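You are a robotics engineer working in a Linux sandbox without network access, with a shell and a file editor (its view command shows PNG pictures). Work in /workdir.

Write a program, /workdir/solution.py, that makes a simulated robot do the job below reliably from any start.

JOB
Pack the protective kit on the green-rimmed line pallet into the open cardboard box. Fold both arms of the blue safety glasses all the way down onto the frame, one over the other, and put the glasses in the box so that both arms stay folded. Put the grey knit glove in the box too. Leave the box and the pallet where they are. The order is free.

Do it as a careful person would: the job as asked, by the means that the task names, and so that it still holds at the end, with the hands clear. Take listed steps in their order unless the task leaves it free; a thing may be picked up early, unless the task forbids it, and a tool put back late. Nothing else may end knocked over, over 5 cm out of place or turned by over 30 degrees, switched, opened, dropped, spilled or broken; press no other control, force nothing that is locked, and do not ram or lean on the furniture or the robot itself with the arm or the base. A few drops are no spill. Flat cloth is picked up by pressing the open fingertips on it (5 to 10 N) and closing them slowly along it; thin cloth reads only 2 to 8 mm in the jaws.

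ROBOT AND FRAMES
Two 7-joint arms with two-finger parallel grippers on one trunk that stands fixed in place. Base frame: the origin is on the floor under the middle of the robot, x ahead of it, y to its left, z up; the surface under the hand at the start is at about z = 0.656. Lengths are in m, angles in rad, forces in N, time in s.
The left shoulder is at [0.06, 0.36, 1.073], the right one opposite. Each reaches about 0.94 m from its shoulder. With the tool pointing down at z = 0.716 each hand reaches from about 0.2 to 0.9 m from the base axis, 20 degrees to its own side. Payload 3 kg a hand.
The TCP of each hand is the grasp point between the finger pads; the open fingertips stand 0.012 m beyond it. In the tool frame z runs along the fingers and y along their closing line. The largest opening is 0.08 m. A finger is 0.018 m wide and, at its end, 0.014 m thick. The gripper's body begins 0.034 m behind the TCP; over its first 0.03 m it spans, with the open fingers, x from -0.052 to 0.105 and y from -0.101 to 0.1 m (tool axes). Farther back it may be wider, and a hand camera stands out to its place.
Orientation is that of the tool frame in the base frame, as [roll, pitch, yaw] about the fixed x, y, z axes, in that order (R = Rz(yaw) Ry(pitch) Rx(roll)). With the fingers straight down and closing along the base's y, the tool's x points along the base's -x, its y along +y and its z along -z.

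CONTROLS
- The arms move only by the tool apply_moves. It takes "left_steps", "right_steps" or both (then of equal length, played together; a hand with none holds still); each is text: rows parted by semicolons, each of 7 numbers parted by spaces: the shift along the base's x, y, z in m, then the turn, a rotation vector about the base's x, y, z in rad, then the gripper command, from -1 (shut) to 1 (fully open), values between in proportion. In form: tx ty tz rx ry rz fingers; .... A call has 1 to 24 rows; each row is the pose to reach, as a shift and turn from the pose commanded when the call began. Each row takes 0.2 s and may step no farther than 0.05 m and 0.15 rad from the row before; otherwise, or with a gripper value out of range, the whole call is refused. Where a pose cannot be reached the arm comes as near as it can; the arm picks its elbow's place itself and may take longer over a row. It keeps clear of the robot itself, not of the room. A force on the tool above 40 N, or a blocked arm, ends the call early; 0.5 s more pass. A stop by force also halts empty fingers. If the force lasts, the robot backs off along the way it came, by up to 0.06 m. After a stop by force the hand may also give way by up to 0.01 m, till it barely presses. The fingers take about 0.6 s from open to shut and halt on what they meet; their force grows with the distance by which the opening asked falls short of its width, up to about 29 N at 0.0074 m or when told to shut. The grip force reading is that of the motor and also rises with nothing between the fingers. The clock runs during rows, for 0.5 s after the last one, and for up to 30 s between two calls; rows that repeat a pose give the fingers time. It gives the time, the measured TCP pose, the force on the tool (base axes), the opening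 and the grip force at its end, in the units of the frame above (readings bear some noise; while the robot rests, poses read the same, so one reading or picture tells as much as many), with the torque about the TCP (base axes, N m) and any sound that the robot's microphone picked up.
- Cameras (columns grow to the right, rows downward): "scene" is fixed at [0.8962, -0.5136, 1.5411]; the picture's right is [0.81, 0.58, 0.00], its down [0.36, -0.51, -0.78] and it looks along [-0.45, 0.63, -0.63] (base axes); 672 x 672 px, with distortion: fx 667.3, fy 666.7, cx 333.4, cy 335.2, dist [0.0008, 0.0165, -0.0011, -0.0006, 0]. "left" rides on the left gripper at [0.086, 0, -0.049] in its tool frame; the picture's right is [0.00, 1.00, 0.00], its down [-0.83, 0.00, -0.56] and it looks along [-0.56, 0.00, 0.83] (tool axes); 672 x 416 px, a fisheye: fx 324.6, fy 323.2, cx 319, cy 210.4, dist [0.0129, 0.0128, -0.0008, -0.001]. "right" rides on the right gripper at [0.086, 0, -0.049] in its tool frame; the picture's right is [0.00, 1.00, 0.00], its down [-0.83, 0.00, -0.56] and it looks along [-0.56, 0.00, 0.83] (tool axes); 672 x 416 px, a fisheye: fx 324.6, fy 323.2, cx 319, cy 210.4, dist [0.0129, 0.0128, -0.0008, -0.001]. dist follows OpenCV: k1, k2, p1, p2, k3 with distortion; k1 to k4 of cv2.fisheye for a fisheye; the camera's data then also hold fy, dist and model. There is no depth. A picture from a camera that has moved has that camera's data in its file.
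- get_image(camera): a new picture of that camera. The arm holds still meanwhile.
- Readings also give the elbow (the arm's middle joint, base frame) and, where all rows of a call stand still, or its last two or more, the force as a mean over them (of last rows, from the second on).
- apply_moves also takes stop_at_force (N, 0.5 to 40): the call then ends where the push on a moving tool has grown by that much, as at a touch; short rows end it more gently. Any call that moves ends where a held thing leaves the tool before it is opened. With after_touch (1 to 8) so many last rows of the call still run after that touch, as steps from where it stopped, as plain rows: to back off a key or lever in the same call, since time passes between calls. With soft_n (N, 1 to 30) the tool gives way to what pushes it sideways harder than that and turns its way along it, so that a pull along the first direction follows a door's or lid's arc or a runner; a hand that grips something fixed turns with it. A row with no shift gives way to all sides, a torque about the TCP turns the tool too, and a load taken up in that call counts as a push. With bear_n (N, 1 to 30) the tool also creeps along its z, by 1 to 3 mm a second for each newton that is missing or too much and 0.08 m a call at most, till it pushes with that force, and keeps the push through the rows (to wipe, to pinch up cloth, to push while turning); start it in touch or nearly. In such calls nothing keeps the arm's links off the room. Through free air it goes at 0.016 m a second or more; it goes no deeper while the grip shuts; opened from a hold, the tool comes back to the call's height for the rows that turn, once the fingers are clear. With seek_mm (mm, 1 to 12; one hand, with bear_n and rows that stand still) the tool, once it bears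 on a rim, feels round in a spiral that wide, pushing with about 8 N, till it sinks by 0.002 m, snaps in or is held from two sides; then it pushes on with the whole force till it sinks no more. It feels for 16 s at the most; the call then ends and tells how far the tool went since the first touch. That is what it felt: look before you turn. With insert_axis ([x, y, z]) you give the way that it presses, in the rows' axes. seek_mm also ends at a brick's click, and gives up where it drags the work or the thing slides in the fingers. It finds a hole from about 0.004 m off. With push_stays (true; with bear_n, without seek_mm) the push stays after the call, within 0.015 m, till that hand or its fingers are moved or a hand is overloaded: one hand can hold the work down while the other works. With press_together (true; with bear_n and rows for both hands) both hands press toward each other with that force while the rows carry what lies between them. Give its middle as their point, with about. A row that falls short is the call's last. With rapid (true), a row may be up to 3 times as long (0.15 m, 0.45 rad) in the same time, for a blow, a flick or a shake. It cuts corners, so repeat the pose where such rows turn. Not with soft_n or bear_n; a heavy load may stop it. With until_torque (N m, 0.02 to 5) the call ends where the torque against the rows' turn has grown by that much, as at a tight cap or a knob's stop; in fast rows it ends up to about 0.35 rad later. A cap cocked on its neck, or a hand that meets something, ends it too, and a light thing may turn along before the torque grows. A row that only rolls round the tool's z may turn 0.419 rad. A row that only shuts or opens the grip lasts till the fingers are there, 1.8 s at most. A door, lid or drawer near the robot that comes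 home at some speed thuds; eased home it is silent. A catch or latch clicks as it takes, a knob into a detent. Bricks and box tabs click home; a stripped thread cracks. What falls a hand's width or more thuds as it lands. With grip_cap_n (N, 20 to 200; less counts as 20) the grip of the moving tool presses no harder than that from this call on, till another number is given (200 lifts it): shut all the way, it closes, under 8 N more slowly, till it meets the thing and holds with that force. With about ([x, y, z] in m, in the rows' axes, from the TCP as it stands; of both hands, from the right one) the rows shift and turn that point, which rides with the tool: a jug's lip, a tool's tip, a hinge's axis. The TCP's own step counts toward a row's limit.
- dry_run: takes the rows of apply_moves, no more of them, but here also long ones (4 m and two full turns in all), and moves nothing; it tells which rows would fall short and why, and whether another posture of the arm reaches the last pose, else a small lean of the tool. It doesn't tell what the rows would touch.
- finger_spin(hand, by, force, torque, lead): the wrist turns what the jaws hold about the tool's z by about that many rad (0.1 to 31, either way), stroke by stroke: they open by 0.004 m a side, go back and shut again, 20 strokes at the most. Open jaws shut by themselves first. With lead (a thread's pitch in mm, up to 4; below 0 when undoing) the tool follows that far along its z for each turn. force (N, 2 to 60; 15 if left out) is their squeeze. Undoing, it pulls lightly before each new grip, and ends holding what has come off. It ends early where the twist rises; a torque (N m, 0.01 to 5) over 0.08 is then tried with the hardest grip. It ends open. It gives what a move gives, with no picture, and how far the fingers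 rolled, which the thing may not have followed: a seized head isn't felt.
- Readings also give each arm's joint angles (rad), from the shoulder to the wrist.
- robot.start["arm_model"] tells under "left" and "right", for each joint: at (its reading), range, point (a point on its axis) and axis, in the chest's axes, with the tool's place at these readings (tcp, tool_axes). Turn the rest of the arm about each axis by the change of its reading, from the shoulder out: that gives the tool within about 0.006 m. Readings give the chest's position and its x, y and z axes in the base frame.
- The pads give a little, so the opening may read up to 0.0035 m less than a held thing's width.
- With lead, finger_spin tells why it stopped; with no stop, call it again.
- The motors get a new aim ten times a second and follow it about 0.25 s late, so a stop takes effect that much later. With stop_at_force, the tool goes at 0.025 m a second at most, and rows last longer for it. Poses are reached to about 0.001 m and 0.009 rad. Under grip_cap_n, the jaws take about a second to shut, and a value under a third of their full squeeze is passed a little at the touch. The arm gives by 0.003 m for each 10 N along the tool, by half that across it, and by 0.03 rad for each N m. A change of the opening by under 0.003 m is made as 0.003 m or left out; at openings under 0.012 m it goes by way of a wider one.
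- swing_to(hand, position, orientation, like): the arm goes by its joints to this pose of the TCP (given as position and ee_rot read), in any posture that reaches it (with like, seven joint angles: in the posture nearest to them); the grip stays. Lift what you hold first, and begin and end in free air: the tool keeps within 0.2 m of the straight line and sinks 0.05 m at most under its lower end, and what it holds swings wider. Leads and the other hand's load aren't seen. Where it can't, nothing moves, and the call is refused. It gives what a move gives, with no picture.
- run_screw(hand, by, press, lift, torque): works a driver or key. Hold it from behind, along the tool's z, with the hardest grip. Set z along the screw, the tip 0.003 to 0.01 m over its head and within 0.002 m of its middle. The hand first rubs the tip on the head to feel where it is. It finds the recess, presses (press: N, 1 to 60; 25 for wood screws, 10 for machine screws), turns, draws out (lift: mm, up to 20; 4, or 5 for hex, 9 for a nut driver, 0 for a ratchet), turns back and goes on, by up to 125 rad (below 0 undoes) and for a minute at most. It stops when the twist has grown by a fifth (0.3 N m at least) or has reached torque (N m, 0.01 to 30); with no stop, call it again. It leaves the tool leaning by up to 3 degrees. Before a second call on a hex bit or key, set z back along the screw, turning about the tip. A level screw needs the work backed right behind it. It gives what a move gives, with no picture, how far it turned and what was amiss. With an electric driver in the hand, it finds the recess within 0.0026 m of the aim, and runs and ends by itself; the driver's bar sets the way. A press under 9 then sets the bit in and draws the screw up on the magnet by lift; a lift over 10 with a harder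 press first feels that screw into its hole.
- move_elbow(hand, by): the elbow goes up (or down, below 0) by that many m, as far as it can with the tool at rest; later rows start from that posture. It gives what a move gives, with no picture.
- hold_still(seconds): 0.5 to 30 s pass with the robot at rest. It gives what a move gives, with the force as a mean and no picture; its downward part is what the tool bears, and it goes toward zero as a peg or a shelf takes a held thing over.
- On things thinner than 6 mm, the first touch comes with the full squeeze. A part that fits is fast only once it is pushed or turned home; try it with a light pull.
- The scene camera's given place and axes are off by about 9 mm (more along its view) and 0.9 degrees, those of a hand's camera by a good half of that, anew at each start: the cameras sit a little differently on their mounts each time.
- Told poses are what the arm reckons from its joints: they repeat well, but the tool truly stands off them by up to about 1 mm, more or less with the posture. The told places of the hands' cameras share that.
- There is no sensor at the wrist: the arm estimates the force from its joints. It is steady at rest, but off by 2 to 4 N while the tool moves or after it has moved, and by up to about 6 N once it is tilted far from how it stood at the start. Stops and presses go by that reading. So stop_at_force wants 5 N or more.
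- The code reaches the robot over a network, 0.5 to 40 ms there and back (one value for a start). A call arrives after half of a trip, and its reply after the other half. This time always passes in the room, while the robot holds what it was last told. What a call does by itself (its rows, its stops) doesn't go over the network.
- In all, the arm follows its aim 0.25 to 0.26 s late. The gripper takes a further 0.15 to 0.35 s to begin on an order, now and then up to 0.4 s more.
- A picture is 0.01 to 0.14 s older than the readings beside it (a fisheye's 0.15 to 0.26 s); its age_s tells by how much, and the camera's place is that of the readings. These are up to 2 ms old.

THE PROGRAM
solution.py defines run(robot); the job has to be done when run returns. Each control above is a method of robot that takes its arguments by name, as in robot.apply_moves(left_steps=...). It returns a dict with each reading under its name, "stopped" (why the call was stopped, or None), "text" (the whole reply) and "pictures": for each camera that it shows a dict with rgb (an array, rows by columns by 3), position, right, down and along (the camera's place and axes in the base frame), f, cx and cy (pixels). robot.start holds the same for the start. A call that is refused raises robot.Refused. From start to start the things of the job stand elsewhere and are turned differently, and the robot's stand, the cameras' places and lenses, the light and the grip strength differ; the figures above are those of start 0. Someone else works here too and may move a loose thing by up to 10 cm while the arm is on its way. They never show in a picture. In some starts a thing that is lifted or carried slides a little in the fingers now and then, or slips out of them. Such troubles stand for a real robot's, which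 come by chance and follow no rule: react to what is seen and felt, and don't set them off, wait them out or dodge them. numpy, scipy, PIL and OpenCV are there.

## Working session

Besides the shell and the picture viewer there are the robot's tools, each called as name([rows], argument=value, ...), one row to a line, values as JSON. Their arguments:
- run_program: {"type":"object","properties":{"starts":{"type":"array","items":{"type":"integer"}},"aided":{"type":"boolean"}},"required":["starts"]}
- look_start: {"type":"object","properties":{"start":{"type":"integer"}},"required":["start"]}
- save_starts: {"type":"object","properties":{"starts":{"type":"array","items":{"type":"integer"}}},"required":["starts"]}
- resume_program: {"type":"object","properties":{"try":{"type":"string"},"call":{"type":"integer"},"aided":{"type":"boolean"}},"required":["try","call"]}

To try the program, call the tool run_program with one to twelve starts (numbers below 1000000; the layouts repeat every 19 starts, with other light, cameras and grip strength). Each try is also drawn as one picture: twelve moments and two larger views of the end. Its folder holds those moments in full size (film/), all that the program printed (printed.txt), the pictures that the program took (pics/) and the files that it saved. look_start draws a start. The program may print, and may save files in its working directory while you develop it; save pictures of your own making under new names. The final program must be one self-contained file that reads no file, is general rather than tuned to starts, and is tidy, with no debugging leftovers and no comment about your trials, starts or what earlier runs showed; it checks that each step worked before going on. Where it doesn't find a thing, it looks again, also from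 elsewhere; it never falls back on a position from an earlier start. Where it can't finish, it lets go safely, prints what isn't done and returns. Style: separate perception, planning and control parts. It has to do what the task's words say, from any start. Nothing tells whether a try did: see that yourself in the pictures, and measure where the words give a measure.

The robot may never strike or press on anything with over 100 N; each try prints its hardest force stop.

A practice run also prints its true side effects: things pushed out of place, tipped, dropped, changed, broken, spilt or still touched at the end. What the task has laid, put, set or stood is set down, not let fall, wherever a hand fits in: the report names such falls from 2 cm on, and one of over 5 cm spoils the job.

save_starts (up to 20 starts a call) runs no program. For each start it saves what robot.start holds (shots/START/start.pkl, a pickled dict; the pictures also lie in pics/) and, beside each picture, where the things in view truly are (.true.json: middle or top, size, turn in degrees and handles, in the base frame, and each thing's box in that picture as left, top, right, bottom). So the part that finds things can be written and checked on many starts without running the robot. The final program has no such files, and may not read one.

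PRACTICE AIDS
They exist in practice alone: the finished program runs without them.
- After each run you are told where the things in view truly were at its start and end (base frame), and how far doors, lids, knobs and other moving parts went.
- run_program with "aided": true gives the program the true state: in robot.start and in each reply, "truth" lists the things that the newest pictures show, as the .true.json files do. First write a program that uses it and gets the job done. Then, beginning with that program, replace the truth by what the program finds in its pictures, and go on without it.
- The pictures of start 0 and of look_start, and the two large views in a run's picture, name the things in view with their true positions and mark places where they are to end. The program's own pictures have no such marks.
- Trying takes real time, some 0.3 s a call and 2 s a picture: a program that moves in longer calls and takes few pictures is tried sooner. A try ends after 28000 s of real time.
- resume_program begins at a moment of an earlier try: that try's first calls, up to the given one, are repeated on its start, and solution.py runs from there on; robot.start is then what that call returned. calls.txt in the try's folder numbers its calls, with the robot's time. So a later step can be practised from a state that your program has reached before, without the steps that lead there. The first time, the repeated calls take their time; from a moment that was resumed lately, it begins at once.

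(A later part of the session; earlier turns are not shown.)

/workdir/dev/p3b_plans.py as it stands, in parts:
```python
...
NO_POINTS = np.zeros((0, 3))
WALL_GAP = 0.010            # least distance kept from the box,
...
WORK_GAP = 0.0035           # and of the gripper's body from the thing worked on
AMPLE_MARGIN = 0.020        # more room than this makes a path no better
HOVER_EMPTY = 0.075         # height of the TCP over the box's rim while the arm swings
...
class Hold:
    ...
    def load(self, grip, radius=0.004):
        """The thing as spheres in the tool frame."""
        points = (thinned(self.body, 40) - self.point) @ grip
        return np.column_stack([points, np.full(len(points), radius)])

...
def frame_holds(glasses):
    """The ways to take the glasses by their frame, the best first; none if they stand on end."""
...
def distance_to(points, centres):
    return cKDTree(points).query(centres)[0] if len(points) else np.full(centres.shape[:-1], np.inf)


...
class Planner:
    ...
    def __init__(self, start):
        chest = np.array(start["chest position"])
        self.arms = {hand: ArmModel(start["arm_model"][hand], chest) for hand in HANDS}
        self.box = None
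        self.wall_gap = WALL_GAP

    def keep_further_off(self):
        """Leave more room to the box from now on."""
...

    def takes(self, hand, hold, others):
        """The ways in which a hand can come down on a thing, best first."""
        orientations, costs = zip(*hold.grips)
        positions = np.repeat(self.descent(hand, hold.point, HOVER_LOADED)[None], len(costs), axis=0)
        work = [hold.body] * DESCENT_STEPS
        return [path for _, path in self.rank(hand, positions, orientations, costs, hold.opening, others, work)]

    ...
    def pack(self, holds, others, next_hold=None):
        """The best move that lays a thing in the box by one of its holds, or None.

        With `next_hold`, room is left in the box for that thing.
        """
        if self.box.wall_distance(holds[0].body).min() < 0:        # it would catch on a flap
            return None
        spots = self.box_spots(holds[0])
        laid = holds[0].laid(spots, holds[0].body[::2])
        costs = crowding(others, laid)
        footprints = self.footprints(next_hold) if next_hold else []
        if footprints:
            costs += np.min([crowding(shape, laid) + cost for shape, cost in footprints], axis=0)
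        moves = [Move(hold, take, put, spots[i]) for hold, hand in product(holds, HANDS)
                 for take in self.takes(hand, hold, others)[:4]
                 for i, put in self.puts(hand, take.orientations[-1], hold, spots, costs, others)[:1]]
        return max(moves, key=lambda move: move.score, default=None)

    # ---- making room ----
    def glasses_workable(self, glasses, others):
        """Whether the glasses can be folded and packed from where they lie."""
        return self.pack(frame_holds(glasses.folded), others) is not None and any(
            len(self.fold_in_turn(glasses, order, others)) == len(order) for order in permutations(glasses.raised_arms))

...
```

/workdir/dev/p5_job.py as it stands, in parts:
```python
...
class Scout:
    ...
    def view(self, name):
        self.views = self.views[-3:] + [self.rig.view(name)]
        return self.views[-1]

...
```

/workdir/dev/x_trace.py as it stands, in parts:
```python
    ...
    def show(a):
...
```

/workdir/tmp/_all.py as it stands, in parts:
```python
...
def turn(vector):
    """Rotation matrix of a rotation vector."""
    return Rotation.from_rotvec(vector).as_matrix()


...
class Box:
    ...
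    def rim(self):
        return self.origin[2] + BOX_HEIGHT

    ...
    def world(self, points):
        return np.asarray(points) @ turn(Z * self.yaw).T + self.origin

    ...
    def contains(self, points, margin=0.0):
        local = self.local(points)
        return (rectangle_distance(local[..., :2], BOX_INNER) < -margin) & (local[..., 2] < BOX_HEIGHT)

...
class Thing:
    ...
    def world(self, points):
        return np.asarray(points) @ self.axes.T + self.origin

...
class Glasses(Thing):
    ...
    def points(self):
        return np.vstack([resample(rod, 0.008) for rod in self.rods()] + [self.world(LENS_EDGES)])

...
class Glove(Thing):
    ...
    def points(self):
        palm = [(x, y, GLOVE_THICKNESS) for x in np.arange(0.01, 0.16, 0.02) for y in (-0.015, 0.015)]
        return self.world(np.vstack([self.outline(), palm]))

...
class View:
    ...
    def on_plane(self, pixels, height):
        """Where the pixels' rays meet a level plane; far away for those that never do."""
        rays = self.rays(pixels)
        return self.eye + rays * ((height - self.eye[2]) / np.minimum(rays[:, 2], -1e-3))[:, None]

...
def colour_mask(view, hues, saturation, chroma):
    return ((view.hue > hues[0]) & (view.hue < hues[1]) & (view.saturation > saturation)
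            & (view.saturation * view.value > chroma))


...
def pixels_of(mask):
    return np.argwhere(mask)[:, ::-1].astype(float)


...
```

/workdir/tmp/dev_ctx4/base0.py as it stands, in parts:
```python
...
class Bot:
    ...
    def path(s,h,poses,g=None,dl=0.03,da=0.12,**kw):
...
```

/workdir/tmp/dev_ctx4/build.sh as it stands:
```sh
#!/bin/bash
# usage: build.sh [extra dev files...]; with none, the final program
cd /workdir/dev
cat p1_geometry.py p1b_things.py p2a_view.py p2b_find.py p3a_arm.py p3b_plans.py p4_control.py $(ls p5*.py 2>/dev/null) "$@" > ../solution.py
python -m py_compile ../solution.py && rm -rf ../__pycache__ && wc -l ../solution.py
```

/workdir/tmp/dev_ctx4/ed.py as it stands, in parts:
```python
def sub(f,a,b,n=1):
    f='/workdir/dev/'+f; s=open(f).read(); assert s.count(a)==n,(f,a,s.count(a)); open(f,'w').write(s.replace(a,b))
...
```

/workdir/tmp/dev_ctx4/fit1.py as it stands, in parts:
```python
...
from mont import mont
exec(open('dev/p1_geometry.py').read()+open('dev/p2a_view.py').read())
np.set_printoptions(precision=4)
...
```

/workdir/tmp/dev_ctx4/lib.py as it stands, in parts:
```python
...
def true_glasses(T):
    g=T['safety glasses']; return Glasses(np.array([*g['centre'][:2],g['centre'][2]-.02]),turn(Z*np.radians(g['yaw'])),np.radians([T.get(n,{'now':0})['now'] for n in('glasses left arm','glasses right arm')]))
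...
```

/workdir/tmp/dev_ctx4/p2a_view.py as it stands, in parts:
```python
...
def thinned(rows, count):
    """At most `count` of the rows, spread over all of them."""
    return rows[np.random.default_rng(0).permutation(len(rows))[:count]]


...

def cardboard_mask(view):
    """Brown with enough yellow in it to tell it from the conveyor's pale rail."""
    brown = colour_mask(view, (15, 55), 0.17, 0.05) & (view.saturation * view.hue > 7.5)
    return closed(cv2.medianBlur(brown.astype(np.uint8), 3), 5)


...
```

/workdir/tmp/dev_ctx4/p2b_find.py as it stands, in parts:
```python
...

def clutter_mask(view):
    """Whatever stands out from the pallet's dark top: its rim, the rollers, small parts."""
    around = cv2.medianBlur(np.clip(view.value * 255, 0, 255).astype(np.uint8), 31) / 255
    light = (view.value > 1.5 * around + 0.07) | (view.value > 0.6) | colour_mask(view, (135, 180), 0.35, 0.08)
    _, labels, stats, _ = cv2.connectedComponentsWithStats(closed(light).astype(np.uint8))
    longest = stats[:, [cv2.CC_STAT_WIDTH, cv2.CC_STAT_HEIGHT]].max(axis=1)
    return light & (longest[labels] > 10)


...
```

```bash
cd /workdir && cp solution.py final_v1.py.txt && cat dev/mont.py dev/x_log.py dev/x_trace.py dev/tr.sh; sed -n 78,105p runs/030_start114/calls.txt | tr '\n' ';'
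```

```text
import sys,cv2,numpy as np
def mont(ims,out,cols=2,scale=1.0,labels=None):
    h=max(i.shape[0] for i in ims); w=max(i.shape[1] for i in ims)
    o=[]
    for k,i in enumerate(ims):
        c=np.zeros((h,w,3),np.uint8); c[:i.shape[0],:i.shape[1]]=i
        c=cv2.resize(c,None,fx=scale,fy=scale,interpolation=cv2.INTER_AREA if scale<1 else cv2.INTER_CUBIC)
        cv2.putText(c,str(labels[k] if labels else k),(4,16),0,0.55,(0,255,255),1); o.append(c)
    while len(o)%cols: o.append(o[0]*0)
    cv2.imwrite(out,np.vstack([np.hstack(o[i:i+cols]) for i in range(0,len(o),cols)]))
if __name__=='__main__':
    fs=sys.argv[4:]
    mont([cv2.imread(f) for f in fs],sys.argv[1],int(sys.argv[2]),float(sys.argv[3]),[f.split('/')[-1][:-4] for f in fs])


# ---------------- dev only: logging wrapper ----------------
import pickle, time
np.set_printoptions(suppress=True, precision=3, linewidth=200)
class Spy:
    def __init__(s, robot):
        s._r = robot; s.start = robot.start; s.Refused = robot.Refused; s.log = []; s.last = robot.start; s.n = 0
        if len(s.start.get('pictures', {})) < 3:
            s.start = dict(s.start); s.start['pictures'] = {n: robot.get_image(camera=n)['pictures'][n] for n in ('scene', 'right', 'left')}
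        s.truth = {t['name']: t for t in robot.start.get('truth', [])}; s.tag = ''; s.say = print
    def __getattr__(s, name):
        f = getattr(s._r, name)
        def call(**kw):
            s.n += 1
            r = f(**kw)
            if name == 'get_image':
                T = {t['name']: t for t in r.get('truth') or []}; s.truth.update(T)
                s.log.append((s.tag, kw['camera'], r['pictures'][kw['camera']], r.get('truth'), {k: v for k, v in s.last.items() if k not in ('pictures', 'text')}))
            else:
                s.last = r
                if r.get('stopped') and 'as was asked' not in r['stopped'] or 'sound' in r: s.say('STOP', r.get('stopped'), r.get('sound', ''))
            return r
        return call
    def save(s):
        pickle.dump(s.log, open('log.pkl', 'wb')); pickle.dump(s.start, open('start.pkl', 'wb'))
_run = run
def run(robot):
    import traceback, builtins
    spy = Spy(robot); out = open('trace.txt', 'w'); depth = [0]
    def say(*a): print('%5.1f #%-3d' % (spy.last['clock'], spy.n) + ' ' * depth[0], *a, file=out, flush=True)
    spy.say = say
    def show(a):
        if isinstance(a, Path): return '%s[%s s%.0f]' % (a.hand[0], a.positions[-1].round(3), a.score * 1e3)
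        if isinstance(a, Move): return show(a.take) + show(a.put) + ' at%s turn%.0f' % (((a.hold.point - a.hold.thing.origin) @ a.hold.thing.axes).round(3), np.degrees(wrap(a.spot[3])))
        if isinstance(a, Glasses): return 'G%s y%.0f up%s f%s' % (a.origin.round(3), np.degrees(a.yaw), a.axes[2].round(2), np.degrees(a.folds).round(1))
        if isinstance(a, Glove): return 'V%s y%.0f t%d' % (a.origin.round(3), np.degrees(a.yaw), a.thumb)
        if isinstance(a, Box): return 'B%s y%.1f' % (a.origin.round(3), np.degrees(a.yaw))
        if isinstance(a, (str, int, float, np.bool_)): return str(a)[:40]
        if isinstance(a, np.ndarray) and a.size == 3: return str(a.round(3))
        return ''
    def tr(kind):
        T = spy.truth; g = T.get('safety glasses')
        if kind == 'g' and g: return 'TRUE %s y%s tilt%s f%s' % (g['centre'], g['yaw'], g['tilt'], [T.get(n, {}).get('now') for n in ('glasses left arm', 'glasses right arm')])
        if kind == 'v' and 'knit glove' in T: return 'TRUE %s' % T['knit glove']['centre']
        if kind == 'b' and 'open carton' in T: return 'TRUE %s y%s' % (T['open carton']['top'], T['open carton']['yaw'])
        return ''
    def hook(cls, name, after=None):
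        f = getattr(cls, name, None)
        if f is None: return
        def g(self, *a, **k):
            if not after: say('>' + name, ' '.join(filter(None, map(show, a))))
            old = spy.tag; spy.tag = name; depth[0] += 1; t = time.process_time()
            try: r = f(self, *a, **k)
            except Exception as e:
                depth[0] -= 1; spy.tag = old
                if not hasattr(e, 'said'): e.said = 1; say('!' + name, repr(e)[:200])
                raise
            depth[0] -= 1; spy.tag = old
            if after: say(name, show(r), after(self, *a))
            return r
        setattr(cls, name, g)
    def off(a, b): return 'off%.0fmm/%.0fd ' % (1000 * np.linalg.norm(a.origin - b.origin), np.degrees(wrap(a.yaw - b.yaw))) if a and b else ''
    PL = Planner(robot.start)
    def clear(rig, h):
        c = spy.truth.get('open carton')
        if not c: return 99
        cs, r = PL.arms[h].body(np.array([rig.readings[h + '_joint angles']]), finger_spheres(.07))
        return 1000 * (Box(np.array([*c['top'][:2], .72]), np.radians(c['yaw'])).wall_distance(cs[0]) - r).min()
    G = lambda s, *a: (off(s.glasses, a[0]) if a and isinstance(a[0], Glasses) else '') + show(s.glasses) + ' ' + tr('g') + ' pic%d' % len(spy.log)
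    V = lambda s, *a: off(s.glove, a[0]) + show(s.glove) + (' mid%s ' % s.glove.base.round(3) if s.glove else '') + tr('v') + ' pic%d' % len(spy.log)
    for n in ('find_glasses', 'track_glasses'): hook(Scout, n, G)
    hook(Scout, 'track_glove', V)
    for n in ('examine_glasses', 'examine_glove'): hook(Scout, n, lambda s, *a: ' pic%d' % len(spy.log))
    for n in ('spot_box', 'measure_box'): hook(Scout, n, lambda s, *a: show(s.box) + ' ' + tr('b'))
    for n in ('check_glasses', 'check_glove', 'bare_top'): hook(Scout, n, lambda s, *a, n=n: tr('g' if 'sses' in n else 'v') + ' pic%d' % len(spy.log))
    for n in ('fold', 'carry', 'shift', 'put_back', 'roll'): hook(Pilot, n)
    hook(Pilot, 'check_grip', lambda s, h, *a: 'w%.4f z%.3f' % (s.rig.width(h), s.rig.pose(h)[0][2]))
    hook(Rig, 'feel', lambda s, h, p, *a: 'left%.4f F%s w%.4f clr%.0f' % (np.linalg.norm(s.pose(h)[0] - p), s.readings[h + '_wrist_force'], s.width(h), clear(s, h)))
    hook(Rig, 'grip', lambda s, h: 'w%.4f z%.4f' % (s.width(h), s.pose(h)[0][2]))
    _view = Scout.view
    def view(s, name):
        v = _view(s, name); pk = lambda t: t and dict(vars(t))
        spy.log[-1][4]['known'] = dict(mount=v.camera.mount.copy(), glasses=pk(s.glasses), glove=pk(s.glove), box=pk(s.box)); return v
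    Scout.view = view
    try: _run(spy)
    except Exception: say(traceback.format_exc()); raise
    finally: say('END cpu %.0f' % time.process_time()); spy.save()
#!/bin/bash
# compact trace: tr.sh run [from_time] [to_time]
awk -v a=${2:-0} -v b=${3:-9999} '$1+0>=a && $1+0<=b' /workdir/runs/$1/trace.txt | grep -v "examine_gl\|  check_gl.* TRUE" | sed 's/  */ /g; s/; the commanded pose.*//; s/up\[ *-*0\.[0-9]* *-*0\.0*[0-9] *1\. *\]//; s/up\[ *-*0\. *-*0\. *1\. *\]//' | cut -c1-170
78 132.4 s apply_moves;79 134.1 s apply_moves;80 134.8 s apply_moves;81 136.1 s apply_moves;82 137.9 s apply_moves;83 140.7 s apply_moves;84 143.9 s swing_to;85 145.0 s apply_moves;86 146.0 s hold_still;87 146.0 s get_image;88 148.8 s swing_to;89 149.7 s apply_moves;90 150.7 s hold_still;91 150.7 s get_image;92 154.4 s swing_to;93 157.0 s swing_to;94 157.8 s apply_moves;95 158.8 s hold_still;96 158.8 s get_image;97 164.3 s swing_to;98 165.6 s apply_moves;99 166.6 s hold_still;100 166.6 s get_image;101 169.2 s apply_moves;102 170.2 s hold_still;103 170.2 s get_image;104 172.2 s apply_moves;105 175.3 s apply_moves;
```

```bash
cd /workdir && python dev/mont.py /tmp/m.png 3 0.64 runs/030_start114/pics/{084_right,090_left,094_left,108_left,112_left,161_left,164_left,228_left,232_left}.png && dev/build.sh x_log.py x_trace.py
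```

```text
1935 ../solution.py
```

View /tmp/m.png

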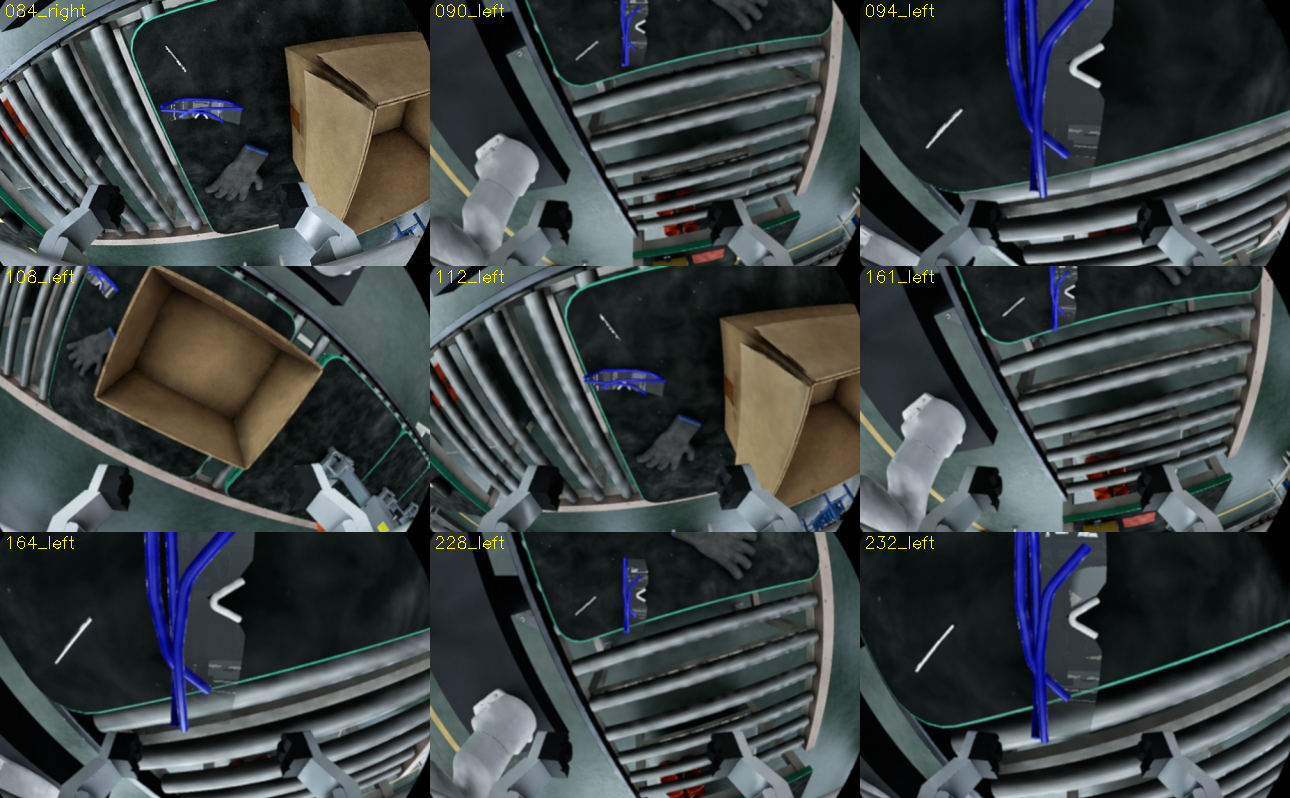

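run_program(starts=[114], aided=true)

```text
start 114: the program ran to its end; ended at 218 s after 119 calls; force stops 0; side effects: none; picture: runs/031_start114/film.png
truly, at the start (base frame, m): glasses left arm middle [0.454, -0.209, 0.82], turned to 0.0 degrees (shut 0.0, open 88.0); glasses right arm middle [0.487, -0.069, 0.82], turned to 0.0 degrees (shut 0.0, open 88.0); safety glasses middle [0.485, -0.143, 0.74], turned 73.0 degrees; open carton top [0.538, 0.222, 0.726], turned 91.0 degrees; knit glove middle [0.688, -0.103, 0.733]; open cardboard box middle [0.541, 0.224, 0.84], turned 91.0 degrees
truly, at the end (base frame, m): glasses left arm middle [0.535, 0.139, 0.769], turned to 88.0 degrees (shut 0.0, open 88.0); glasses right arm middle [0.518, 0.119, 0.769], turned to 88.0 degrees (shut 0.0, open 88.0); safety glasses middle [0.519, 0.142, 0.746], turned -148.0 degrees; open carton top [0.538, 0.222, 0.726], turned 91.0 degrees; knit glove middle [0.554, 0.285, 0.739]; open cardboard box middle [0.541, 0.224, 0.84], turned 91.0 degrees
truly, parts that move: glasses left arm turns from 0 (shut) to 88 (open) degrees: 0 at the start, 0 to 88 on the way, 88 at the end; glasses right arm turns from 0 (shut) to 88 (open) degrees: 0 at the start, 0 to 88 on the way, 88 at the end; first pallet turntable turns from 0 (shut) to 360 (open) degrees: 0 at the start, 0 to 0 on the way, 0 at the end; conveyor roller turns from 0 (shut) to 360 (open) degrees: 0 at the start, 0 to 0 on the way, 0 at the end; conveyor roller turns from 0 (shut) to 360 (open) degrees: 0 at the start, 0 to 0.1 on the way, 0 at the end; conveyor roller turns from 0 (shut) to 360 (open) degrees: 0 at the start, 0 to 0.1 on the way, 0 at the end; conveyor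 roller turns from 0 (shut) to 360 (open) degrees: 0 at the start, 0 to 0.1 on the way, 0 at the end; conveyor roller turns from 0 (shut) to 360 (open) degrees: 0 at the start, 0 to 0 on the way, 0 at the end
The glasses are folded and packed, and so is the glove.
```

```bash
cd /workdir && dev/tr.sh 031_start114 100 175; sed -n 62,84p runs/030_start114/calls.txt | tr '\n' ';'; echo; sed -n 62,84p runs/031_start114/calls.txt | tr '\n' ';'; ls runs/031_start114/pics | grep png | tr '\n' ' '; cat dev/x_hold.py | head -80
```

```text
100.8 #61 feel True left0.0086 F[-0.6, -1.5, 1.7] w0.0000 clr53
110.4 #67 track_glasses off1mm/0d G[ 0.485 -0.144 0.72 ] y73  f[87.1 87.2] TRUE [0.485, -0.143, 0.74] y72.0 tilt0 f[88.0, 88.0] pic14
110.4 #67 >carry l[[ 0.469 -0.194 0.737] s10]l[[0.566 0.168 0.744] s19] at[-0.052 -0. 0.017] turn138
129.1 #76 feel False left0.0003 F[0.2, 0.3, 0.7] w0.0699 clr110
131.7 #78 grip w0.0378 z0.7367
131.7 #78 check_grip w0.0378 z0.737
137.0 #79 check_grip w0.0376 z1.100
146.1 #83 check_grip w0.0376 z0.764
148.9 #84 feel False left0.0005 F[-0.2, 0.0, 0.4] w0.0376 clr22
159.8 #91 track_glasses off3mm/1d G[0.518 0.142 0.726] y-149  f[87.9 86.9] TRUE [0.519, 0.142, 0.746] y-148.0 tilt0 f[88.0, 88.0] pic18
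159.8 #91 >carry l[[ 0.642 -0.074 0.734] s0]l[[0.601 0.264 0.754] s7] at[0.04 0. 0.014] turn-171
173.7 #99 feel False left0.0009 F[-0.2, 0.6, 0.5] w0.0796 clr12
62 102.4 s apply_moves;63 105.5 s apply_moves;64 109.0 s swing_to;65 110.5 s apply_moves;66 111.5 s hold_still;67 111.5 s get_image;68 116.3 s swing_to;69 119.9 s swing_to;70 121.0 s apply_moves;71 122.0 s hold_still;72 122.0 s get_image;73 125.7 s apply_moves;74 126.7 s hold_still;75 126.8 s get_image;76 129.9 s apply_moves;77 131.7 s apply_moves;78 132.4 s apply_moves;79 134.1 s apply_moves;80 134.8 s apply_moves;81 136.1 s apply_moves;82 137.9 s apply_moves;83 140.7 s apply_moves;84 143.9 s swing_to;
62 101.9 s apply_moves;63 105.0 s apply_moves;64 107.8 s swing_to;65 109.4 s apply_moves;66 110.4 s hold_still;67 110.4 s get_image;68 116.6 s swing_to;69 119.5 s swing_to;70 120.6 s apply_moves;71 121.6 s hold_still;72 121.6 s get_image;73 125.0 s apply_moves;74 126.0 s hold_still;75 126.0 s get_image;76 129.1 s apply_moves;77 131.0 s apply_moves;78 131.7 s apply_moves;79 137.0 s apply_moves;80 140.0 s swing_to;81 141.0 s hold_still;82 141.0 s get_image;83 146.1 s apply_moves;84 148.9 s apply_moves;000_left.png 000_right.png 000_scene.png 006_right.png 011_right.png 015_right.png 022_left.png 026_left.png 031_left.png 036_left.png 042_right.png 047_right.png 051_right.png 063_right.png 068_right.png 071_right.png 083_right.png 089_left.png 093_left.png 102_left.png 113_left.png 117_left.png 121_left.png 130_left.png 140_left.png 145_left.png 

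# ---------------- dev only: compare grips on the glasses ----------------
def run(robot):
    P = Packer(robot); s, pl, pi, rig = P.scout, P.planner, P.pilot, P.rig
    s.spot_box(); s.find_glasses('right'); s.measure_box()
    def tilt():
        rig.view('right'); g = robot.truth['safety glasses']; return g['tilt']
    for k, (u, w, lean) in enumerate(TRIALS_HERE):
        for _ in range(4):
            if s.glasses is None or not s.glasses.raised_arms: break
            P.presses_due = [0, 0]; P.fold_glasses()
        g = s.glasses
        if g is None or not g.lens_down: break
        out = g.yaw + (np.pi if u < 0 else 0)       # lean > 0: the wrist leans outward, away from the middle
        point = g.world([u, 0.0, w]); Rs = [tool_down(out + f, lean, out) for f in (np.pi, 0)]
        pos = np.repeat(pl.descent('right', point, HOVER_EMPTY)[None], 2, axis=0)
        take = pl.best('right', pos, np.array(Rs), [0, .02], 0.07)
        if take is None: print(k, 'no take'); continue
        hold = Hold(g, point, [], 0.07, (0.02, 0.055), 0.001, 0.04)
        R = take.orientations[-1]; ws = []
        try:
            pi.come_down(take, hold.opening, lambda h: None)
            ws.append('Fz%.0f' % rig.readings['right_wrist_force'][2])
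            rig.grip('right'); ws.append('w%.1f F%.0f' % (rig.width('right') * 1e3, rig.readings['right_finger_force']))
            p = rig.pose('right')[0] + 0.07 * Z
            rig.glide('right', [(p, R)], LOADED_STEP); ws.append('t%d' % tilt())
            for amp in (0.03, 0.07, 0.14):
                stop = rig._play('right', [(p + amp * Z, R)] * 2 + [(p, R)] * 2 + [(p + amp * Z, R)] * 2 + [(p, R)] * 2, rapid=True)
                t = tilt(); ws.append('t%d' % t + ('!' if stop else ''))
                if t > 12 or stop: break
            ws.append('w%.1f' % (rig.width('right') * 1e3))
            rig.glide('right', [(point + 0.004 * Z, R)], NEAR_STEP)
        except Setback as e: ws.append(str(e)[:40])
        pi.release('right', hold)
        s.track_glasses(g)
        T = robot.truth
        print(k, u, w, lean, 'cam%+.0f' % (R[:, 0] @ heading(out)), ' '.join(ws), [T[n]['now'] for n in ('glasses left arm', 'glasses right arm')])
```

```bash
cd /workdir && cat > solution.py <<'E'
import numpy as np
def run(robot):
    r = robot.start
    def say(tag, r): print(tag, {k: r.get(k) for k in ('clock', 'left_position', 'left_ee_rot', 'left_gripper_width', 'left_finger_force', 'left_wrist_force', 'stopped', 'sound')})
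    say('start', r)
    def truth():
        p = robot.get_image(camera='scene'); robot.get_image(camera='left')
        print([(t['name'], t.get('centre'), t.get('yaw'), t.get('tilt'), t.get('now')) for t in p.get('truth', []) if 'safety' in t['name']])
    truth()
    for n in (2, 3, 3, 4, 8):
        r = robot.apply_moves(left_steps='; '.join('0 0 %.3f 0 0 0 -1' % (0.018 * (i + 1)) for i in range(n)))
        say('lift', r); truth()
        if r['stopped']: break
E
grep -n "" runs/030_start114/calls.txt | sed -n '140,150p;196,212p' | tr '\n' ';'
```

```text
140:140 239.2 s apply_moves;141:141 239.9 s apply_moves;142:142 241.2 s apply_moves;143:143 242.9 s apply_moves;144:144 245.1 s apply_moves;145:145 248.2 s swing_to;146:146 249.1 s apply_moves;147:147 250.1 s hold_still;148:148 250.1 s get_image;149:149 252.2 s swing_to;150:150 252.9 s apply_moves;196:196 335.0 s hold_still;197:197 335.0 s get_image;198:198 338.1 s apply_moves;199:199 339.9 s apply_moves;200:200 340.7 s apply_moves;201:201 343.5 s apply_moves;202:202 344.2 s apply_moves;203:203 345.6 s apply_moves;204:204 347.3 s apply_moves;205:205 349.4 s apply_moves;206:206 352.4 s swing_to;207:207 353.4 s apply_moves;208:208 354.4 s hold_still;209:209 354.4 s get_image;210:210 356.4 s swing_to;211:211 357.2 s apply_moves;212:212 358.2 s hold_still;
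```

resume_program(try="030_start114", call=78, aided=true)

```text
start 114: the program ran to its end; ended at 135 s after 8 calls; force stops 0; side effects: safety glasses was let fall 5 cm into its place; picture: runs/032_start114/film.png
truly, at the start (base frame, m): glasses left arm middle [0.454, -0.209, 0.82], turned to 0.0 degrees (shut 0.0, open 88.0); glasses right arm middle [0.487, -0.069, 0.82], turned to 0.0 degrees (shut 0.0, open 88.0); safety glasses middle [0.485, -0.143, 0.74], turned 73.0 degrees; open carton top [0.538, 0.222, 0.726], turned 91.0 degrees; knit glove middle [0.688, -0.103, 0.733]; open cardboard box middle [0.541, 0.224, 0.84], turned 91.0 degrees
truly, at the end (base frame, m): glasses left arm middle [0.469, -0.17, 0.765], turned to 88.0 degrees (shut 0.0, open 88.0); glasses right arm middle [0.469, -0.144, 0.763], turned to 88.0 degrees (shut 0.0, open 88.0); safety glasses middle [0.483, -0.163, 0.741], turned 72.0 degrees; open carton top [0.538, 0.222, 0.726], turned 91.0 degrees; knit glove middle [0.688, -0.103, 0.733]; open cardboard box middle [0.541, 0.224, 0.84], turned 91.0 degrees; split pin middle [0.375, -0.16, 0.721], turned 20.0 degrees; conveyor roller middle [0.645, -0.19, 0.637], turned to 0.1 degrees (shut 0.0, open 360.0); conveyor roller middle [0.645, -0.315, 0.637], turned to 0.0 degrees (shut 0.0, open 360.0); conveyor roller middle [0.645, -0.065, 0.637], turned to 0.0 degrees (shut 0.0, open 360.0); first pallet turntable middle [0.645, 0.09, 0.708], turned to 0.0 degrees (shut 0.0, open 360.0); conveyor roller middle [0.645, -0.44, 0.637], turned to 0.0 degrees (shut 0.0, open 360.0); conveyor roller middle [0.645, 0.06, 0.637], turned to 0.0 degrees (shut 0.0, open 360.0); line pallet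 middle [0.645, 0.09, 0.672], turned 0.0 degrees
truly, parts that move: glasses left arm turns from 0 (shut) to 88 (open) degrees: 0 at the start, 0 to 88 on the way, 88 at the end; glasses right arm turns from 0 (shut) to 88 (open) degrees: 0 at the start, 0 to 88 on the way, 88 at the end; first pallet turntable turns from 0 (shut) to 360 (open) degrees: 0 at the start, 0 to 0 on the way, 0 at the end; conveyor roller turns from 0 (shut) to 360 (open) degrees: 0 at the start, 0 to 0 on the way, 0 at the end; conveyor roller turns from 0 (shut) to 360 (open) degrees: 0 at the start, 0 to 0.1 on the way, 0 at the end; conveyor roller turns from 0 (shut) to 360 (open) degrees: 0 at the start, 0 to 0.1 on the way, 0.1 at the end; conveyor roller turns from 0 (shut) to 360 (open) degrees: 0 at the start, 0 to 0.1 on the way, 0 at the end; conveyor roller turns from 0 (shut) to 360 (open) degrees: 0 at the start, 0 to 0 on the way, 0 at the end
start {'clock': 132.4, 'left_position': [0.47, -0.1933, 0.7367], 'left_ee_rot': [3.141, 0.0, 1.274], 'left_gripper_width': 0.0378, 'left_finger_force': 34.8, 'left_wrist_force': [-0.4, 0.3, 0.6], 'stopped': None, 'sound': None}
[('safety glasses', [0.486, -0.142, 0.74], 76.0, 0, None)]
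lift {'clock': 134.2, 'left_position': [0.4703, -0.1937, 0.7711], 'left_ee_rot': [-3.14, 0.0, 1.274], 'left_gripper_width': 0.0378, 'left_finger_force': 34.4, 'left_wrist_force': [0.3, -0.6, -0.8], 'stopped': None, 'sound': None}
[('safety glasses', [0.487, -0.143, 0.774], 76.0, 0, None)]
lift {'clock': 135.4, 'left_position': [0.4702, -0.1938, 0.8261], 'left_ee_rot': [3.14, 0.001, 1.274], 'left_gripper_width': 0.0132, 'left_finger_force': 0.1, 'left_wrist_force': [1.5, -0.1, -0.8], 'stopped': 'stopped in row 3 (left hand): the held thing left the tool; the commanded pose is now the measured one', 'sound': None}
[('safety glasses', [0.483, -0.164, 0.741], 72.0, 4, None)]
```

```bash
cd /workdir && cp final_v1.py.txt solution.py && python - <<'E'
import glob,re,numpy as np
np.set_printoptions(precision=3,suppress=True)
num=r'[-+]?\d*\.?\d+(?:e-?\d+)?'
n=0;carries=0
for f in sorted(glob.glob('runs/*/trace.txt')):
    L=open(f).read().splitlines()
    carries+=sum(1 for l in L if '>carry' in l and 'at[0.04' not in l and 'at[ 0.04' not in l)
    for i,l in enumerate(L):
        if 'left the tool' in l and 'STOP' in l:
            c=[x for x in L[:i] if '>carry' in x or '>shift' in x]
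            if not c: continue
            c=c[-1]; p=np.array(re.findall(num,c.split('[[')[1].split(']')[0]),float)
            at=c.split(' at')[1][:24]
            glove='0.04' in at.split()[0]+at.split()[1][:0] or at.startswith('[ 0.04') or at.startswith('[0.04') or '0.16' in at
            key='track_glove' if glove else ('glasses')
            def tp(x): return np.array(re.findall(num,x.split('TRUE')[1])[:3],float)
            b=[x for x in L[:i] if key in x and 'TRUE' in x and 'check' not in x]; a=[x for x in L[i:] if key in x and 'TRUE' in x and 'check' not in x]
            if not b or not a: print(f,'no truth');continue
            d=(tp(a[0])-tp(b[-1]))[:2]; e=(p-tp(b[-1]))[:2]; e/=np.linalg.norm(e)
            print(f[5:17],'glove' if glove else 'glass',at,re.search(r'row \d+',l).group(),'toward grip %.0f across %.0f'%(1e3*d@e,1e3*np.cross(e,d)),a[0].split('TRUE')[1][22:62])
print(carries)
E
python - <<'E'
import sys; sys.path.insert(0,'/workdir/dev')
import json,glob
f=sorted(glob.glob('/workdir/shots/*/pics/*scene.true.json'))[:1]
print(f); print([ (t['name'],t.get('centre'),t.get('size')) for t in (lambda j: j if isinstance(j,list) else j.get('things',j))(json.load(open(f[0])))])
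E
```

```text
['/workdir/shots/0/pics/000_scene.true.json']
[('glasses left arm', [0.454, -0.209, 0.82], None), ('glasses right arm', [0.487, -0.069, 0.82], None), ('safety glasses', [0.485, -0.143, 0.74], [0.144, 0.045, 0.04]), ('open carton', None, [0.361, 0.271]), ('knit glove', [0.688, -0.103, 0.733], None), ('open cardboard box', [0.541, 0.224, 0.84], [0.408, 0.317, 0.24])]Traceback (most recent call last):
  File "<stdin>", line 13, in <module>
IndexError: list index out of range
```

```bash
cd /workdir && cat > dev/t_slips.py <<'E'
import glob,re,numpy as np
np.set_printoptions(precision=3,suppress=True)
num=r'[-+]?\d*\.?\d+(?:e-?\d+)?'
carries=0
for f in sorted(glob.glob('/workdir/runs/*/trace.txt')):
    L=open(f).read().splitlines()
    carries+=sum(1 for l in L if '>carry' in l and not re.search(r'at\[ *0\.04[03 ]',l))
    for i,l in enumerate(L):
        if 'left the tool' in l and 'STOP' in l:
            c=[x for x in L[:i] if ('>carry' in x or '>shift' in x) and ' at[' in x]
            if not c: continue
            c=c[-1]; p=np.array(re.findall(num,c.split('[[')[1].split(']')[0]),float)
            at=c.split(' at')[1][:24]
            glove=bool(re.match(r'\[ *0\.(04[03 ]|16)',at))
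            key='track_glove' if glove else ('glasses')
            def tp(x): return np.array(re.findall(num,x.split('TRUE')[1])[:3],float)
            b=[x for x in L[:i] if key in x and 'TRUE' in x and 'check' not in x]; a=[x for x in L[i:] if key in x and 'TRUE' in x and 'check' not in x]
            if not b or not a: print(f,'no truth');continue
            d=(tp(a[0])-tp(b[-1]))[:2]; e=(p-tp(b[-1]))[:2]; e/=np.linalg.norm(e)
            print(f[14:26],'glove' if glove else 'glass',at,re.search(r'row \d+',l).group(),'toward grip %.0f across %.0f'%(1e3*d@e,1e3*(e[0]*d[1]-e[1]*d[0])),a[0].split('TRUE')[1][22:62])
print(carries)
E
python dev/t_slips.py; grep -l "left the tool" runs/*/printed.txt | tr '\n' ' '; cat dev/t_plan.py; cat dev/lib.py dev/common.py
```

```text
runs/004_start0/printed.txt runs/012_start21/printed.txt runs/012_start6/printed.txt runs/014_start16/printed.txt runs/014_start29/printed.txt runs/014_start31/printed.txt runs/020_start39/printed.txt runs/020_start52/printed.txt runs/022_start67/printed.txt runs/028_start39/printed.txt runs/030_start114/printed.txt runs/032_start114/printed.txt from lib import *
def sc(p): return '  --' if p is None else '%s%3.0f'%(p.hand[0],p.score*1000)
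ims=[]
def px(p): return np.rint(np.column_stack([(0.55-p[:,1])*320,(1.05-p[:,0])*320])).astype(np.int32)
def dG(im,G,col): cv2.polylines(im,[px(G.world(BROW))],False,col,2); cv2.polylines(im,[px(G.world(LENS_EDGES[:12]))],False,col,1); cv2.circle(im,tuple(px(G.world(HINGES))[0]),3,(0,0,255),-1)
def dg(im,gl,col): cv2.polylines(im,[px(gl.world(gl.outline()))],True,col,1)
class Bare:
    def room_at(s,p): return np.minimum(-rectangle_distance(p[...,:2]-[.6,0.06],np.array([.31,.39])),np.linalg.norm(p[...,:2]-[.375,-.19],axis=-1)-.03)
for s in (map(int,sys.argv[1:]) if sys.argv[1:] else range(19)):
    d=start(s); T=truth(s); P=Planner(d); P.wall_gap=float(__import__("os").environ.get("GAP",WALL_GAP)); P.box=B=true_box(T); G=true_glasses(T)
    gl=Glove(np.r_[np.array(T['knit glove']['centre'][:2])+[-.0755,.0555],.72],turn(Z*np.radians(-38.5)))
    im=np.full((290,310,3),60,np.uint8); cv2.polylines(im,[px(B.corners(BOX_FLAPS,0)),px(B.corners(BOX_INNER,0))],True,(80,160,220),1); dG(im,G,(255,100,50)); dg(im,gl,(200,200,200))
    t0=time.time(); line=f'{s:2d}'; oth=gl.points()
    def ms(m): return 'FAIL' if m is None else sc(m.take)+sc(m.put)
    if not P.glasses_workable(G,oth):
        H=[arm_hold(G,a) for a in(0,1)]+frame_holds(G)
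        m=P.make_room(H,H[-2],Bare(),oth,lambda g:P.glasses_workable(g,oth)); line+=' SHIFT '+ms(m)
        if m: G=m.result; dG(im,G,(0,255,255))
    line+=' fold '+' / '.join(''.join(sc(p) for p in P.fold_in_turn(G,o,oth)) for o in((0,1),(1,0))); F=replace(G,folds=np.full(2,FOLD_STOP)); t1=time.time()
    H=frame_holds(F); m=P.pack(H,oth,wrist_hold(gl)); line+=' | glasses '+ms(m)+('L' if m and m.hold is H[0] else 'R'); t2=time.time()
    if m: F=m.result; dG(im,F,(0,255,0))
    oth=F.points(); r=P.pack([wrist_hold(gl)],oth); line+=' | glove '+ms(r)
    if r is None or (r.put.score<-.03 and r.put.hand=='right'):
        m=P.make_room([wrist_hold(gl),finger_hold(gl)],wrist_hold(gl),Bare(),oth,lambda g:P.pack([wrist_hold(g)],oth) is not None)
        line+=' SHIFT '+('f' if m and m.hold.carry_lift<.03 else 'w')+ms(m)
        if m: gl=m.result; dg(im,gl,(0,255,255)); r=P.pack([wrist_hold(gl)],oth); line+=' then '+ms(r)
    if r: dg(im,r.result,(0,255,0))
    print(line,'t %.1f %.1f %.1f'%(t1-t0,t2-t1,time.time()-t2)); ims.append(im)
mont(ims,'/workdir/tmp/lay.png',5)
from common import *
from mont import mont
import glob
_src=''.join(open(f).read() for f in sorted(glob.glob('/workdir/dev/p[1-5]*.py'),key=lambda f:f.split('/')[-1].replace('p1_','p1a')))
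open('/workdir/tmp/_all.py','w').write(_src)
exec(compile(_src,'/workdir/tmp/_all.py','exec'))
def load(run):
    d=glob.glob(f'/workdir/runs/{run}')[0]; L=pickle.load(open(d+'/log.pkl','rb'))
    S=pickle.load(open(d+'/start.pkl','rb')); C={n:Camera(p) for n,p in S['pictures'].items()}
    V=[]
    for tag,c,p,T,r in L:
        v=View(C[c],p,r.get(c+'_gripper_width',.08)); v.tag,v.name,v.T,v.r=tag,c,{t['name']:t for t in T or []},r; V.append(v)
        k=r.get('known')
        if k: v.camera=copy(v.camera); v.camera.mount=k['mount']; v.G,v.gl,v.B=[k[n] and c(**k[n]) for n,c in(('glasses',Glasses),('glove',Glove),('box',Box))]
    return S,C,V
def true_glasses(T):
    g=T['safety glasses']; return Glasses(np.array([*g['centre'][:2],g['centre'][2]-.02]),turn(Z*np.radians(g['yaw'])),np.radians([T.get(n,{'now':0})['now'] for n in('glasses left arm','glasses right arm')]))
def true_box(T):
    c=T['open carton']; return Box(np.array([*c['top'][:2],0.72]),np.radians(c['yaw']))
def draw(v,G=None,B=None,gl=None,pts=None,scale=1):
    im=cv2.resize(np.clip(v.rgb,0,255).astype(np.uint8)[...,::-1],None,fx=scale,fy=scale,interpolation=cv2.INTER_CUBIC)
    def dots(P,col):
        for x,y in v.project(P): cv2.circle(im,(int(round((x+.5)*scale-.5)),int(round((y+.5)*scale-.5))),1 if scale>1 else 0,col,-1)
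    if G is not None:
        for r in G.rods(): dots(resample(r,.004),(0,255,255))
        dots(G.world(LENS_EDGES),(0,255,0))
    if B is not None:
        for half,h in((BOX_RIM,BOX_HEIGHT),(BOX_FLAPS,BOX_FLAP_HEIGHT),(BOX_INNER,BOX_FLOOR)):
            c=B.corners(half,h); dots(resample(np.vstack([c,c[:1]]),.005),(0,0,255))
    if gl is not None: dots(gl.world(gl.outline()),(255,0,255))
    if pts is not None: dots(pts,(255,255,0))
    return im
import pickle,json,sys,numpy as np,time
np.set_printoptions(suppress=True,precision=3,linewidth=200)
def start(s): return pickle.load(open(f'/workdir/shots/{s}/start.pkl','rb'))
def truth(s):
    T={}
    for c in ['left','right','scene']:
        for t in json.load(open(f'/workdir/shots/{s}/pics/000_{c}.true.json'))['things']: T[t['name']]=t
    return TTraceback (most recent call last):
  File "/workdir/dev/t_slips.py", line 20, in <module>
    print(f[14:26],'glove' if glove else 'glass',at,re.search(r'row \d+',l).group(),'toward grip %.0f across %.0f'%(1e3*d@e,1e3*(e[0]*d[1]-e[1]*d[0])),a[0].split('TRUE')[1][22:62])
                                                    ^^^^^^^^^^^^^^^^^^^^^^^^^^^^^
AttributeError: 'NoneType' object has no attribute 'group'
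```

```bash
cd /workdir && sed -i "s/re.search(r'row \\\\d+',l).group()/l.split('STOP')[1][:22]/" dev/t_slips.py && python dev/t_slips.py; python - <<'E'
import json,glob
for f in sorted(glob.glob('/workdir/runs/03[12]*/pics/*.true.json'))[:0]: print(f)
import sys; sys.path.insert(0,'/workdir/dev')
from common import *
for s in range(19):
    T=truth(s); print(s,[ (k,v.get('centre'),v.get('size')) for k,v in T.items() if 'pallet' in k], T['safety glasses']['centre'][:2],T['safety glasses']['yaw'],T['knit glove']['centre'][:2])
E
```

```text
012_start11/ glove [0.043 0.    0.017] turn  stopped (right hand): toward grip 15 across -11 ] pic35
012_start21/ glass [0.052 0.    0.021] turn  stopped in row 18 (ri toward grip -103 across -175  y52.0 tilt0 f[84.6, 77.0] pic21
012_start6/t glove [ 0.043 -0.     0.017] t  stopped in row 7 (lef toward grip 23 across -59 ] pic35
014_start16/ glass [-0.052  0.     0.021] t  stopped in row 8 (lef toward grip 36 across -1 y18.0 tilt0 f[88.0, 88.0] pic17
014_start16/ glove [ 0.043 -0.     0.017] t  stopped in row 6 (lef toward grip 0 across -2 ] pic40
014_start29/ glove [ 0.043 -0.     0.017] t  stopped in row 14 (ri toward grip 122 across 203 ] pic33
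014_start31/ glass [-0.052  0.     0.021] t  stopped in row 5 (lef toward grip 9 across 7  y-31.0 tilt0 f[88.0, 88.0] pic22
020_start39/ glass [-0.022  0.007  0.025] t  stopped in row 19 (le toward grip -516 across -73 y-173.0 tilt86 f[87.7, 88.0] pic32
020_start46/ glove [ 0.043 -0.     0.017] t  stopped in row 10 (ri toward grip 44 across 78  pic33
020_start52/ glass [-0.052 -0.     0.021] t  stopped in row 6 (rig toward grip 15 across -357 ] y127.0 tilt87 f[69.7, 74.2] pic29
022_start67/ glove [ 0.043 -0.     0.017] t  stopped in row 7 (lef toward grip -2 across -15  pic46
028_start39/ glass [-0.052  0.     0.017] t  stopped in row 7 (lef toward grip 18 across 7  y59.0 tilt0 f[88.0, 88.0] pic18
89
0 [] [0.485, -0.143] 73.0 [0.688, -0.103]
1 [] [0.513, -0.232] 59.0 [0.688, -0.153]
2 [] [0.486, -0.068] -156.0 [0.738, -0.153]
3 [] [0.534, -0.105] -14.0 [0.738, -0.203]
4 [] [0.431, -0.134] 31.0 [0.688, -0.153]
5 [] [0.55, -0.103] -166.0 [0.738, -0.153]
6 [] [0.563, -0.183] 166.0 [0.738, -0.153]
7 [] [0.341, -0.113] 133.0 [0.688, -0.203]
8 [] [0.532, -0.224] 170.0 [0.738, -0.203]
9 [] [0.503, -0.227] -150.0 [0.688, -0.153]
10 [] [0.504, -0.189] -94.0 [0.688, -0.203]
11 [] [0.353, -0.039] -4.0 [0.688, -0.153]
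12 [] [0.481, -0.007] -31.0 [0.688, -0.103]
13 [] [0.497, -0.198] 67.0 [0.688, -0.153]
14 [] [0.495, -0.247] -177.0 [0.688, -0.203]
15 [] [0.407, 0.025] 116.0 [0.738, -0.203]
16 [] [0.455, -0.088] 13.0 [0.688, -0.103]
17 [] [0.396, -0.064] 4.0 [0.688, -0.153]
18 [] [0.413, -0.038] 148.0 [0.688, -0.203]
```

```bash
cd /workdir && cat > dev/t_rim.py <<'E'
from lib import *
import os,re
seen={}
for d in sorted(glob.glob('/workdir/runs/0[23]*/log.pkl'),reverse=True):
    run=d.split('/')[-2]; s=int(run.split('start')[1])
    if seen.get(s%19,0)>=int(sys.argv[1]) or not os.path.exists(d.replace('log.pkl','trace.txt')): continue
    try: S,C,V=load(run)
    except Exception: continue
    vs=[v for v in V if v.tag in('track_glasses','examine_glasses') and getattr(v,'G',None) is not None and v.B is not None and not v.B.contains(v.G.middle)]
    if not vs: continue
    seen[s%19]=seen.get(s%19,0)+1
    T=truth(s%19); G=true_glasses(T); gl=Glove(np.r_[np.array(T['knit glove']['centre'][:2])+[-.0755,.0555],.72],turn(Z*np.radians(-38.5)))
    out=[]
    for v in vs[:3]:
        m=colour_mask(v,(135,180),0.35,0.08); P=v.on_plane(pixels_of(m),0.72)
        out.append('%3.0f(%3.0f %3.0f g%3.0f n%d)'%(1e3*distance_to(P*(X+Y),G.points()*(X+Y)).min(),*[1e3*distance_to(P*(X+Y),G.world([u,0,0])[None]*(X+Y))[0] for u in(-.052,.052)],1e3*distance_to(P*(X+Y),gl.world([[.04,0,0]])*(X+Y))[0],len(P)))
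    print(s%19,run,' '.join(out))
E
cd dev && python t_rim.py 1 | sort -n
```

```text
0 031_start114  11( 37 136 g158 n3895)  11( 35 134 g155 n4112)  14( 38 140 g158 n5119)
1 028_start39   3( 23  90 g155 n3091)   1( 25  93 g158 n2198)   0(  7  94 g158 n4955)
2 028_start21  58(181  86 g158 n1452)  65(187  92 g347 n1824)  64(186  92 g168 n1727)
3 026_start79 110(134 234 g343 n1341) 109(133 233 g338 n2956) 112(137 217 g162 n3965)
4 026_start80  72(101 175 g164 n2526)  70( 99 185 g173 n1920)  59( 88 177 g171 n2469)
5 026_start81 133(193 157 g162 n2613) 132(197 157 g165 n2536) 128(197 154 g165 n2456)
6 029_start63  60( 86 111 g160 n6799)  60( 86 111 g160 n7628)  60( 86 111 g160 n7676)
7 026_start83   2( 82  25 g156 n3053)   0( 89  21 g356 n2316)   1( 86  22 g170 n6907)
8 026_start84  75(100 118 g171 n2322)  79(104 122 g172 n2278)  79(105 123 g166 n2363)
9 026_start85   9( 84  34 g163 n3601)   7( 84  37 g163 n2172)   2( 82  32 g161 n2840)
10 022_start67  67(194  90 g164 n2435)  74(202 100 g180 n2196)  70(197  93 g165 n3398)
12 028_start31 100(128 196 g162 n920) 105(134 189 g163 n2093) 114(142 189 g150 n2160)
13 020_start51   7( 34 129 g172 n2483)  19( 49 141 g168 n1531)  16( 38 134 g161 n3748)
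14 020_start52  58( 86  81 g157 n4297)  56( 84  79 g156 n3030)  58( 87  82 g158 n3935)
16 028_start16  85(110 161 g170 n2719)  83(108 164 g169 n2250)  84(109 156 g160 n2293)
```

```bash
cd /workdir/dev && cat ed.py && python - <<'E'
from ed import *
sub('p2b_find.py','''def clutter_mask(view):
''','''def find_edge(views, table):
    """Points of the pallet's green rim that the views show."""
    points = [view.on_plane(pixels_of(cv2.medianBlur(green_mask(view).astype(np.uint8), 3) > 0), table) for view in views]
    return thinned(np.vstack(points), 3000)


def clutter_mask(view):
''')
sub('p2b_find.py','colour_mask(view, (135, 180), 0.35, 0.08)','green_mask(view)')
sub('p2a_view.py','''def cardboard_mask(view):
''','''def green_mask(view):
    """The green of the pallet's rim."""
    return colour_mask(view, (135, 180), 0.35, 0.08)


def cardboard_mask(view):
''')
sub('p3b_plans.py','''AMPLE_MARGIN = 0.020 ''','''EDGE_GAP = 0.070            # a thing that is lifted nearer than this to the pallet's edge could fall off it
AMPLE_MARGIN = 0.020 ''')
sub('p3b_plans.py','''        self.box = None
        self.wall_gap = WALL_GAP
''','''        self.box = None
        self.edge = NO_POINTS       # the pallet's rim
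        self.wall_gap = WALL_GAP
''')
sub('p3b_plans.py','''    def takes(self, hand, hold, others):
''','''    def clear_of_edge(self, hold):
        return distance_to(self.edge * (X + Y), hold.point * (X + Y)) > EDGE_GAP

    def takes(self, hand, hold, others):
''')
sub('p3b_plans.py','''        return max(moves, key=lambda move: move.score, default=None)
''','''        return max(moves, key=lambda move: (self.clear_of_edge(move.hold), move.score), default=None)
''')
sub('p3b_plans.py','''        """Whether the glasses can be folded and packed from where they lie."""
        return self.pack(frame_holds(glasses.folded), others) is not None and any(
''','''        """Whether the glasses can be folded, and safely lifted into the box, from where they lie."""
        move = self.pack(frame_holds(glasses.folded), others)
        return move is not None and self.clear_of_edge(move.hold) and any(
''')
E
grep -n "rim" p5_job.py
```

```text
def sub(f,a,b,n=1):
    f='/workdir/dev/'+f; s=open(f).read(); assert s.count(a)==n,(f,a,s.count(a)); open(f,'w').write(s.replace(a,b))
def between(f,a,b,new):
    f='/workdir/dev/'+f; s=open(f).read(); i=s.index(a); j=s.index(b,i) if b else len(s); open(f,'w').write(s[:i]+new+s[j:])
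114:        rim = self.box.corners(BOX_RIM + 0.02, BOX_HEIGHT + 0.001)
115:        views = self.look(self.hand_for(self.box.origin), rim, self.box.yaw + np.array([-1, 1]) * np.pi / 2, 0.3, 0.38)
```

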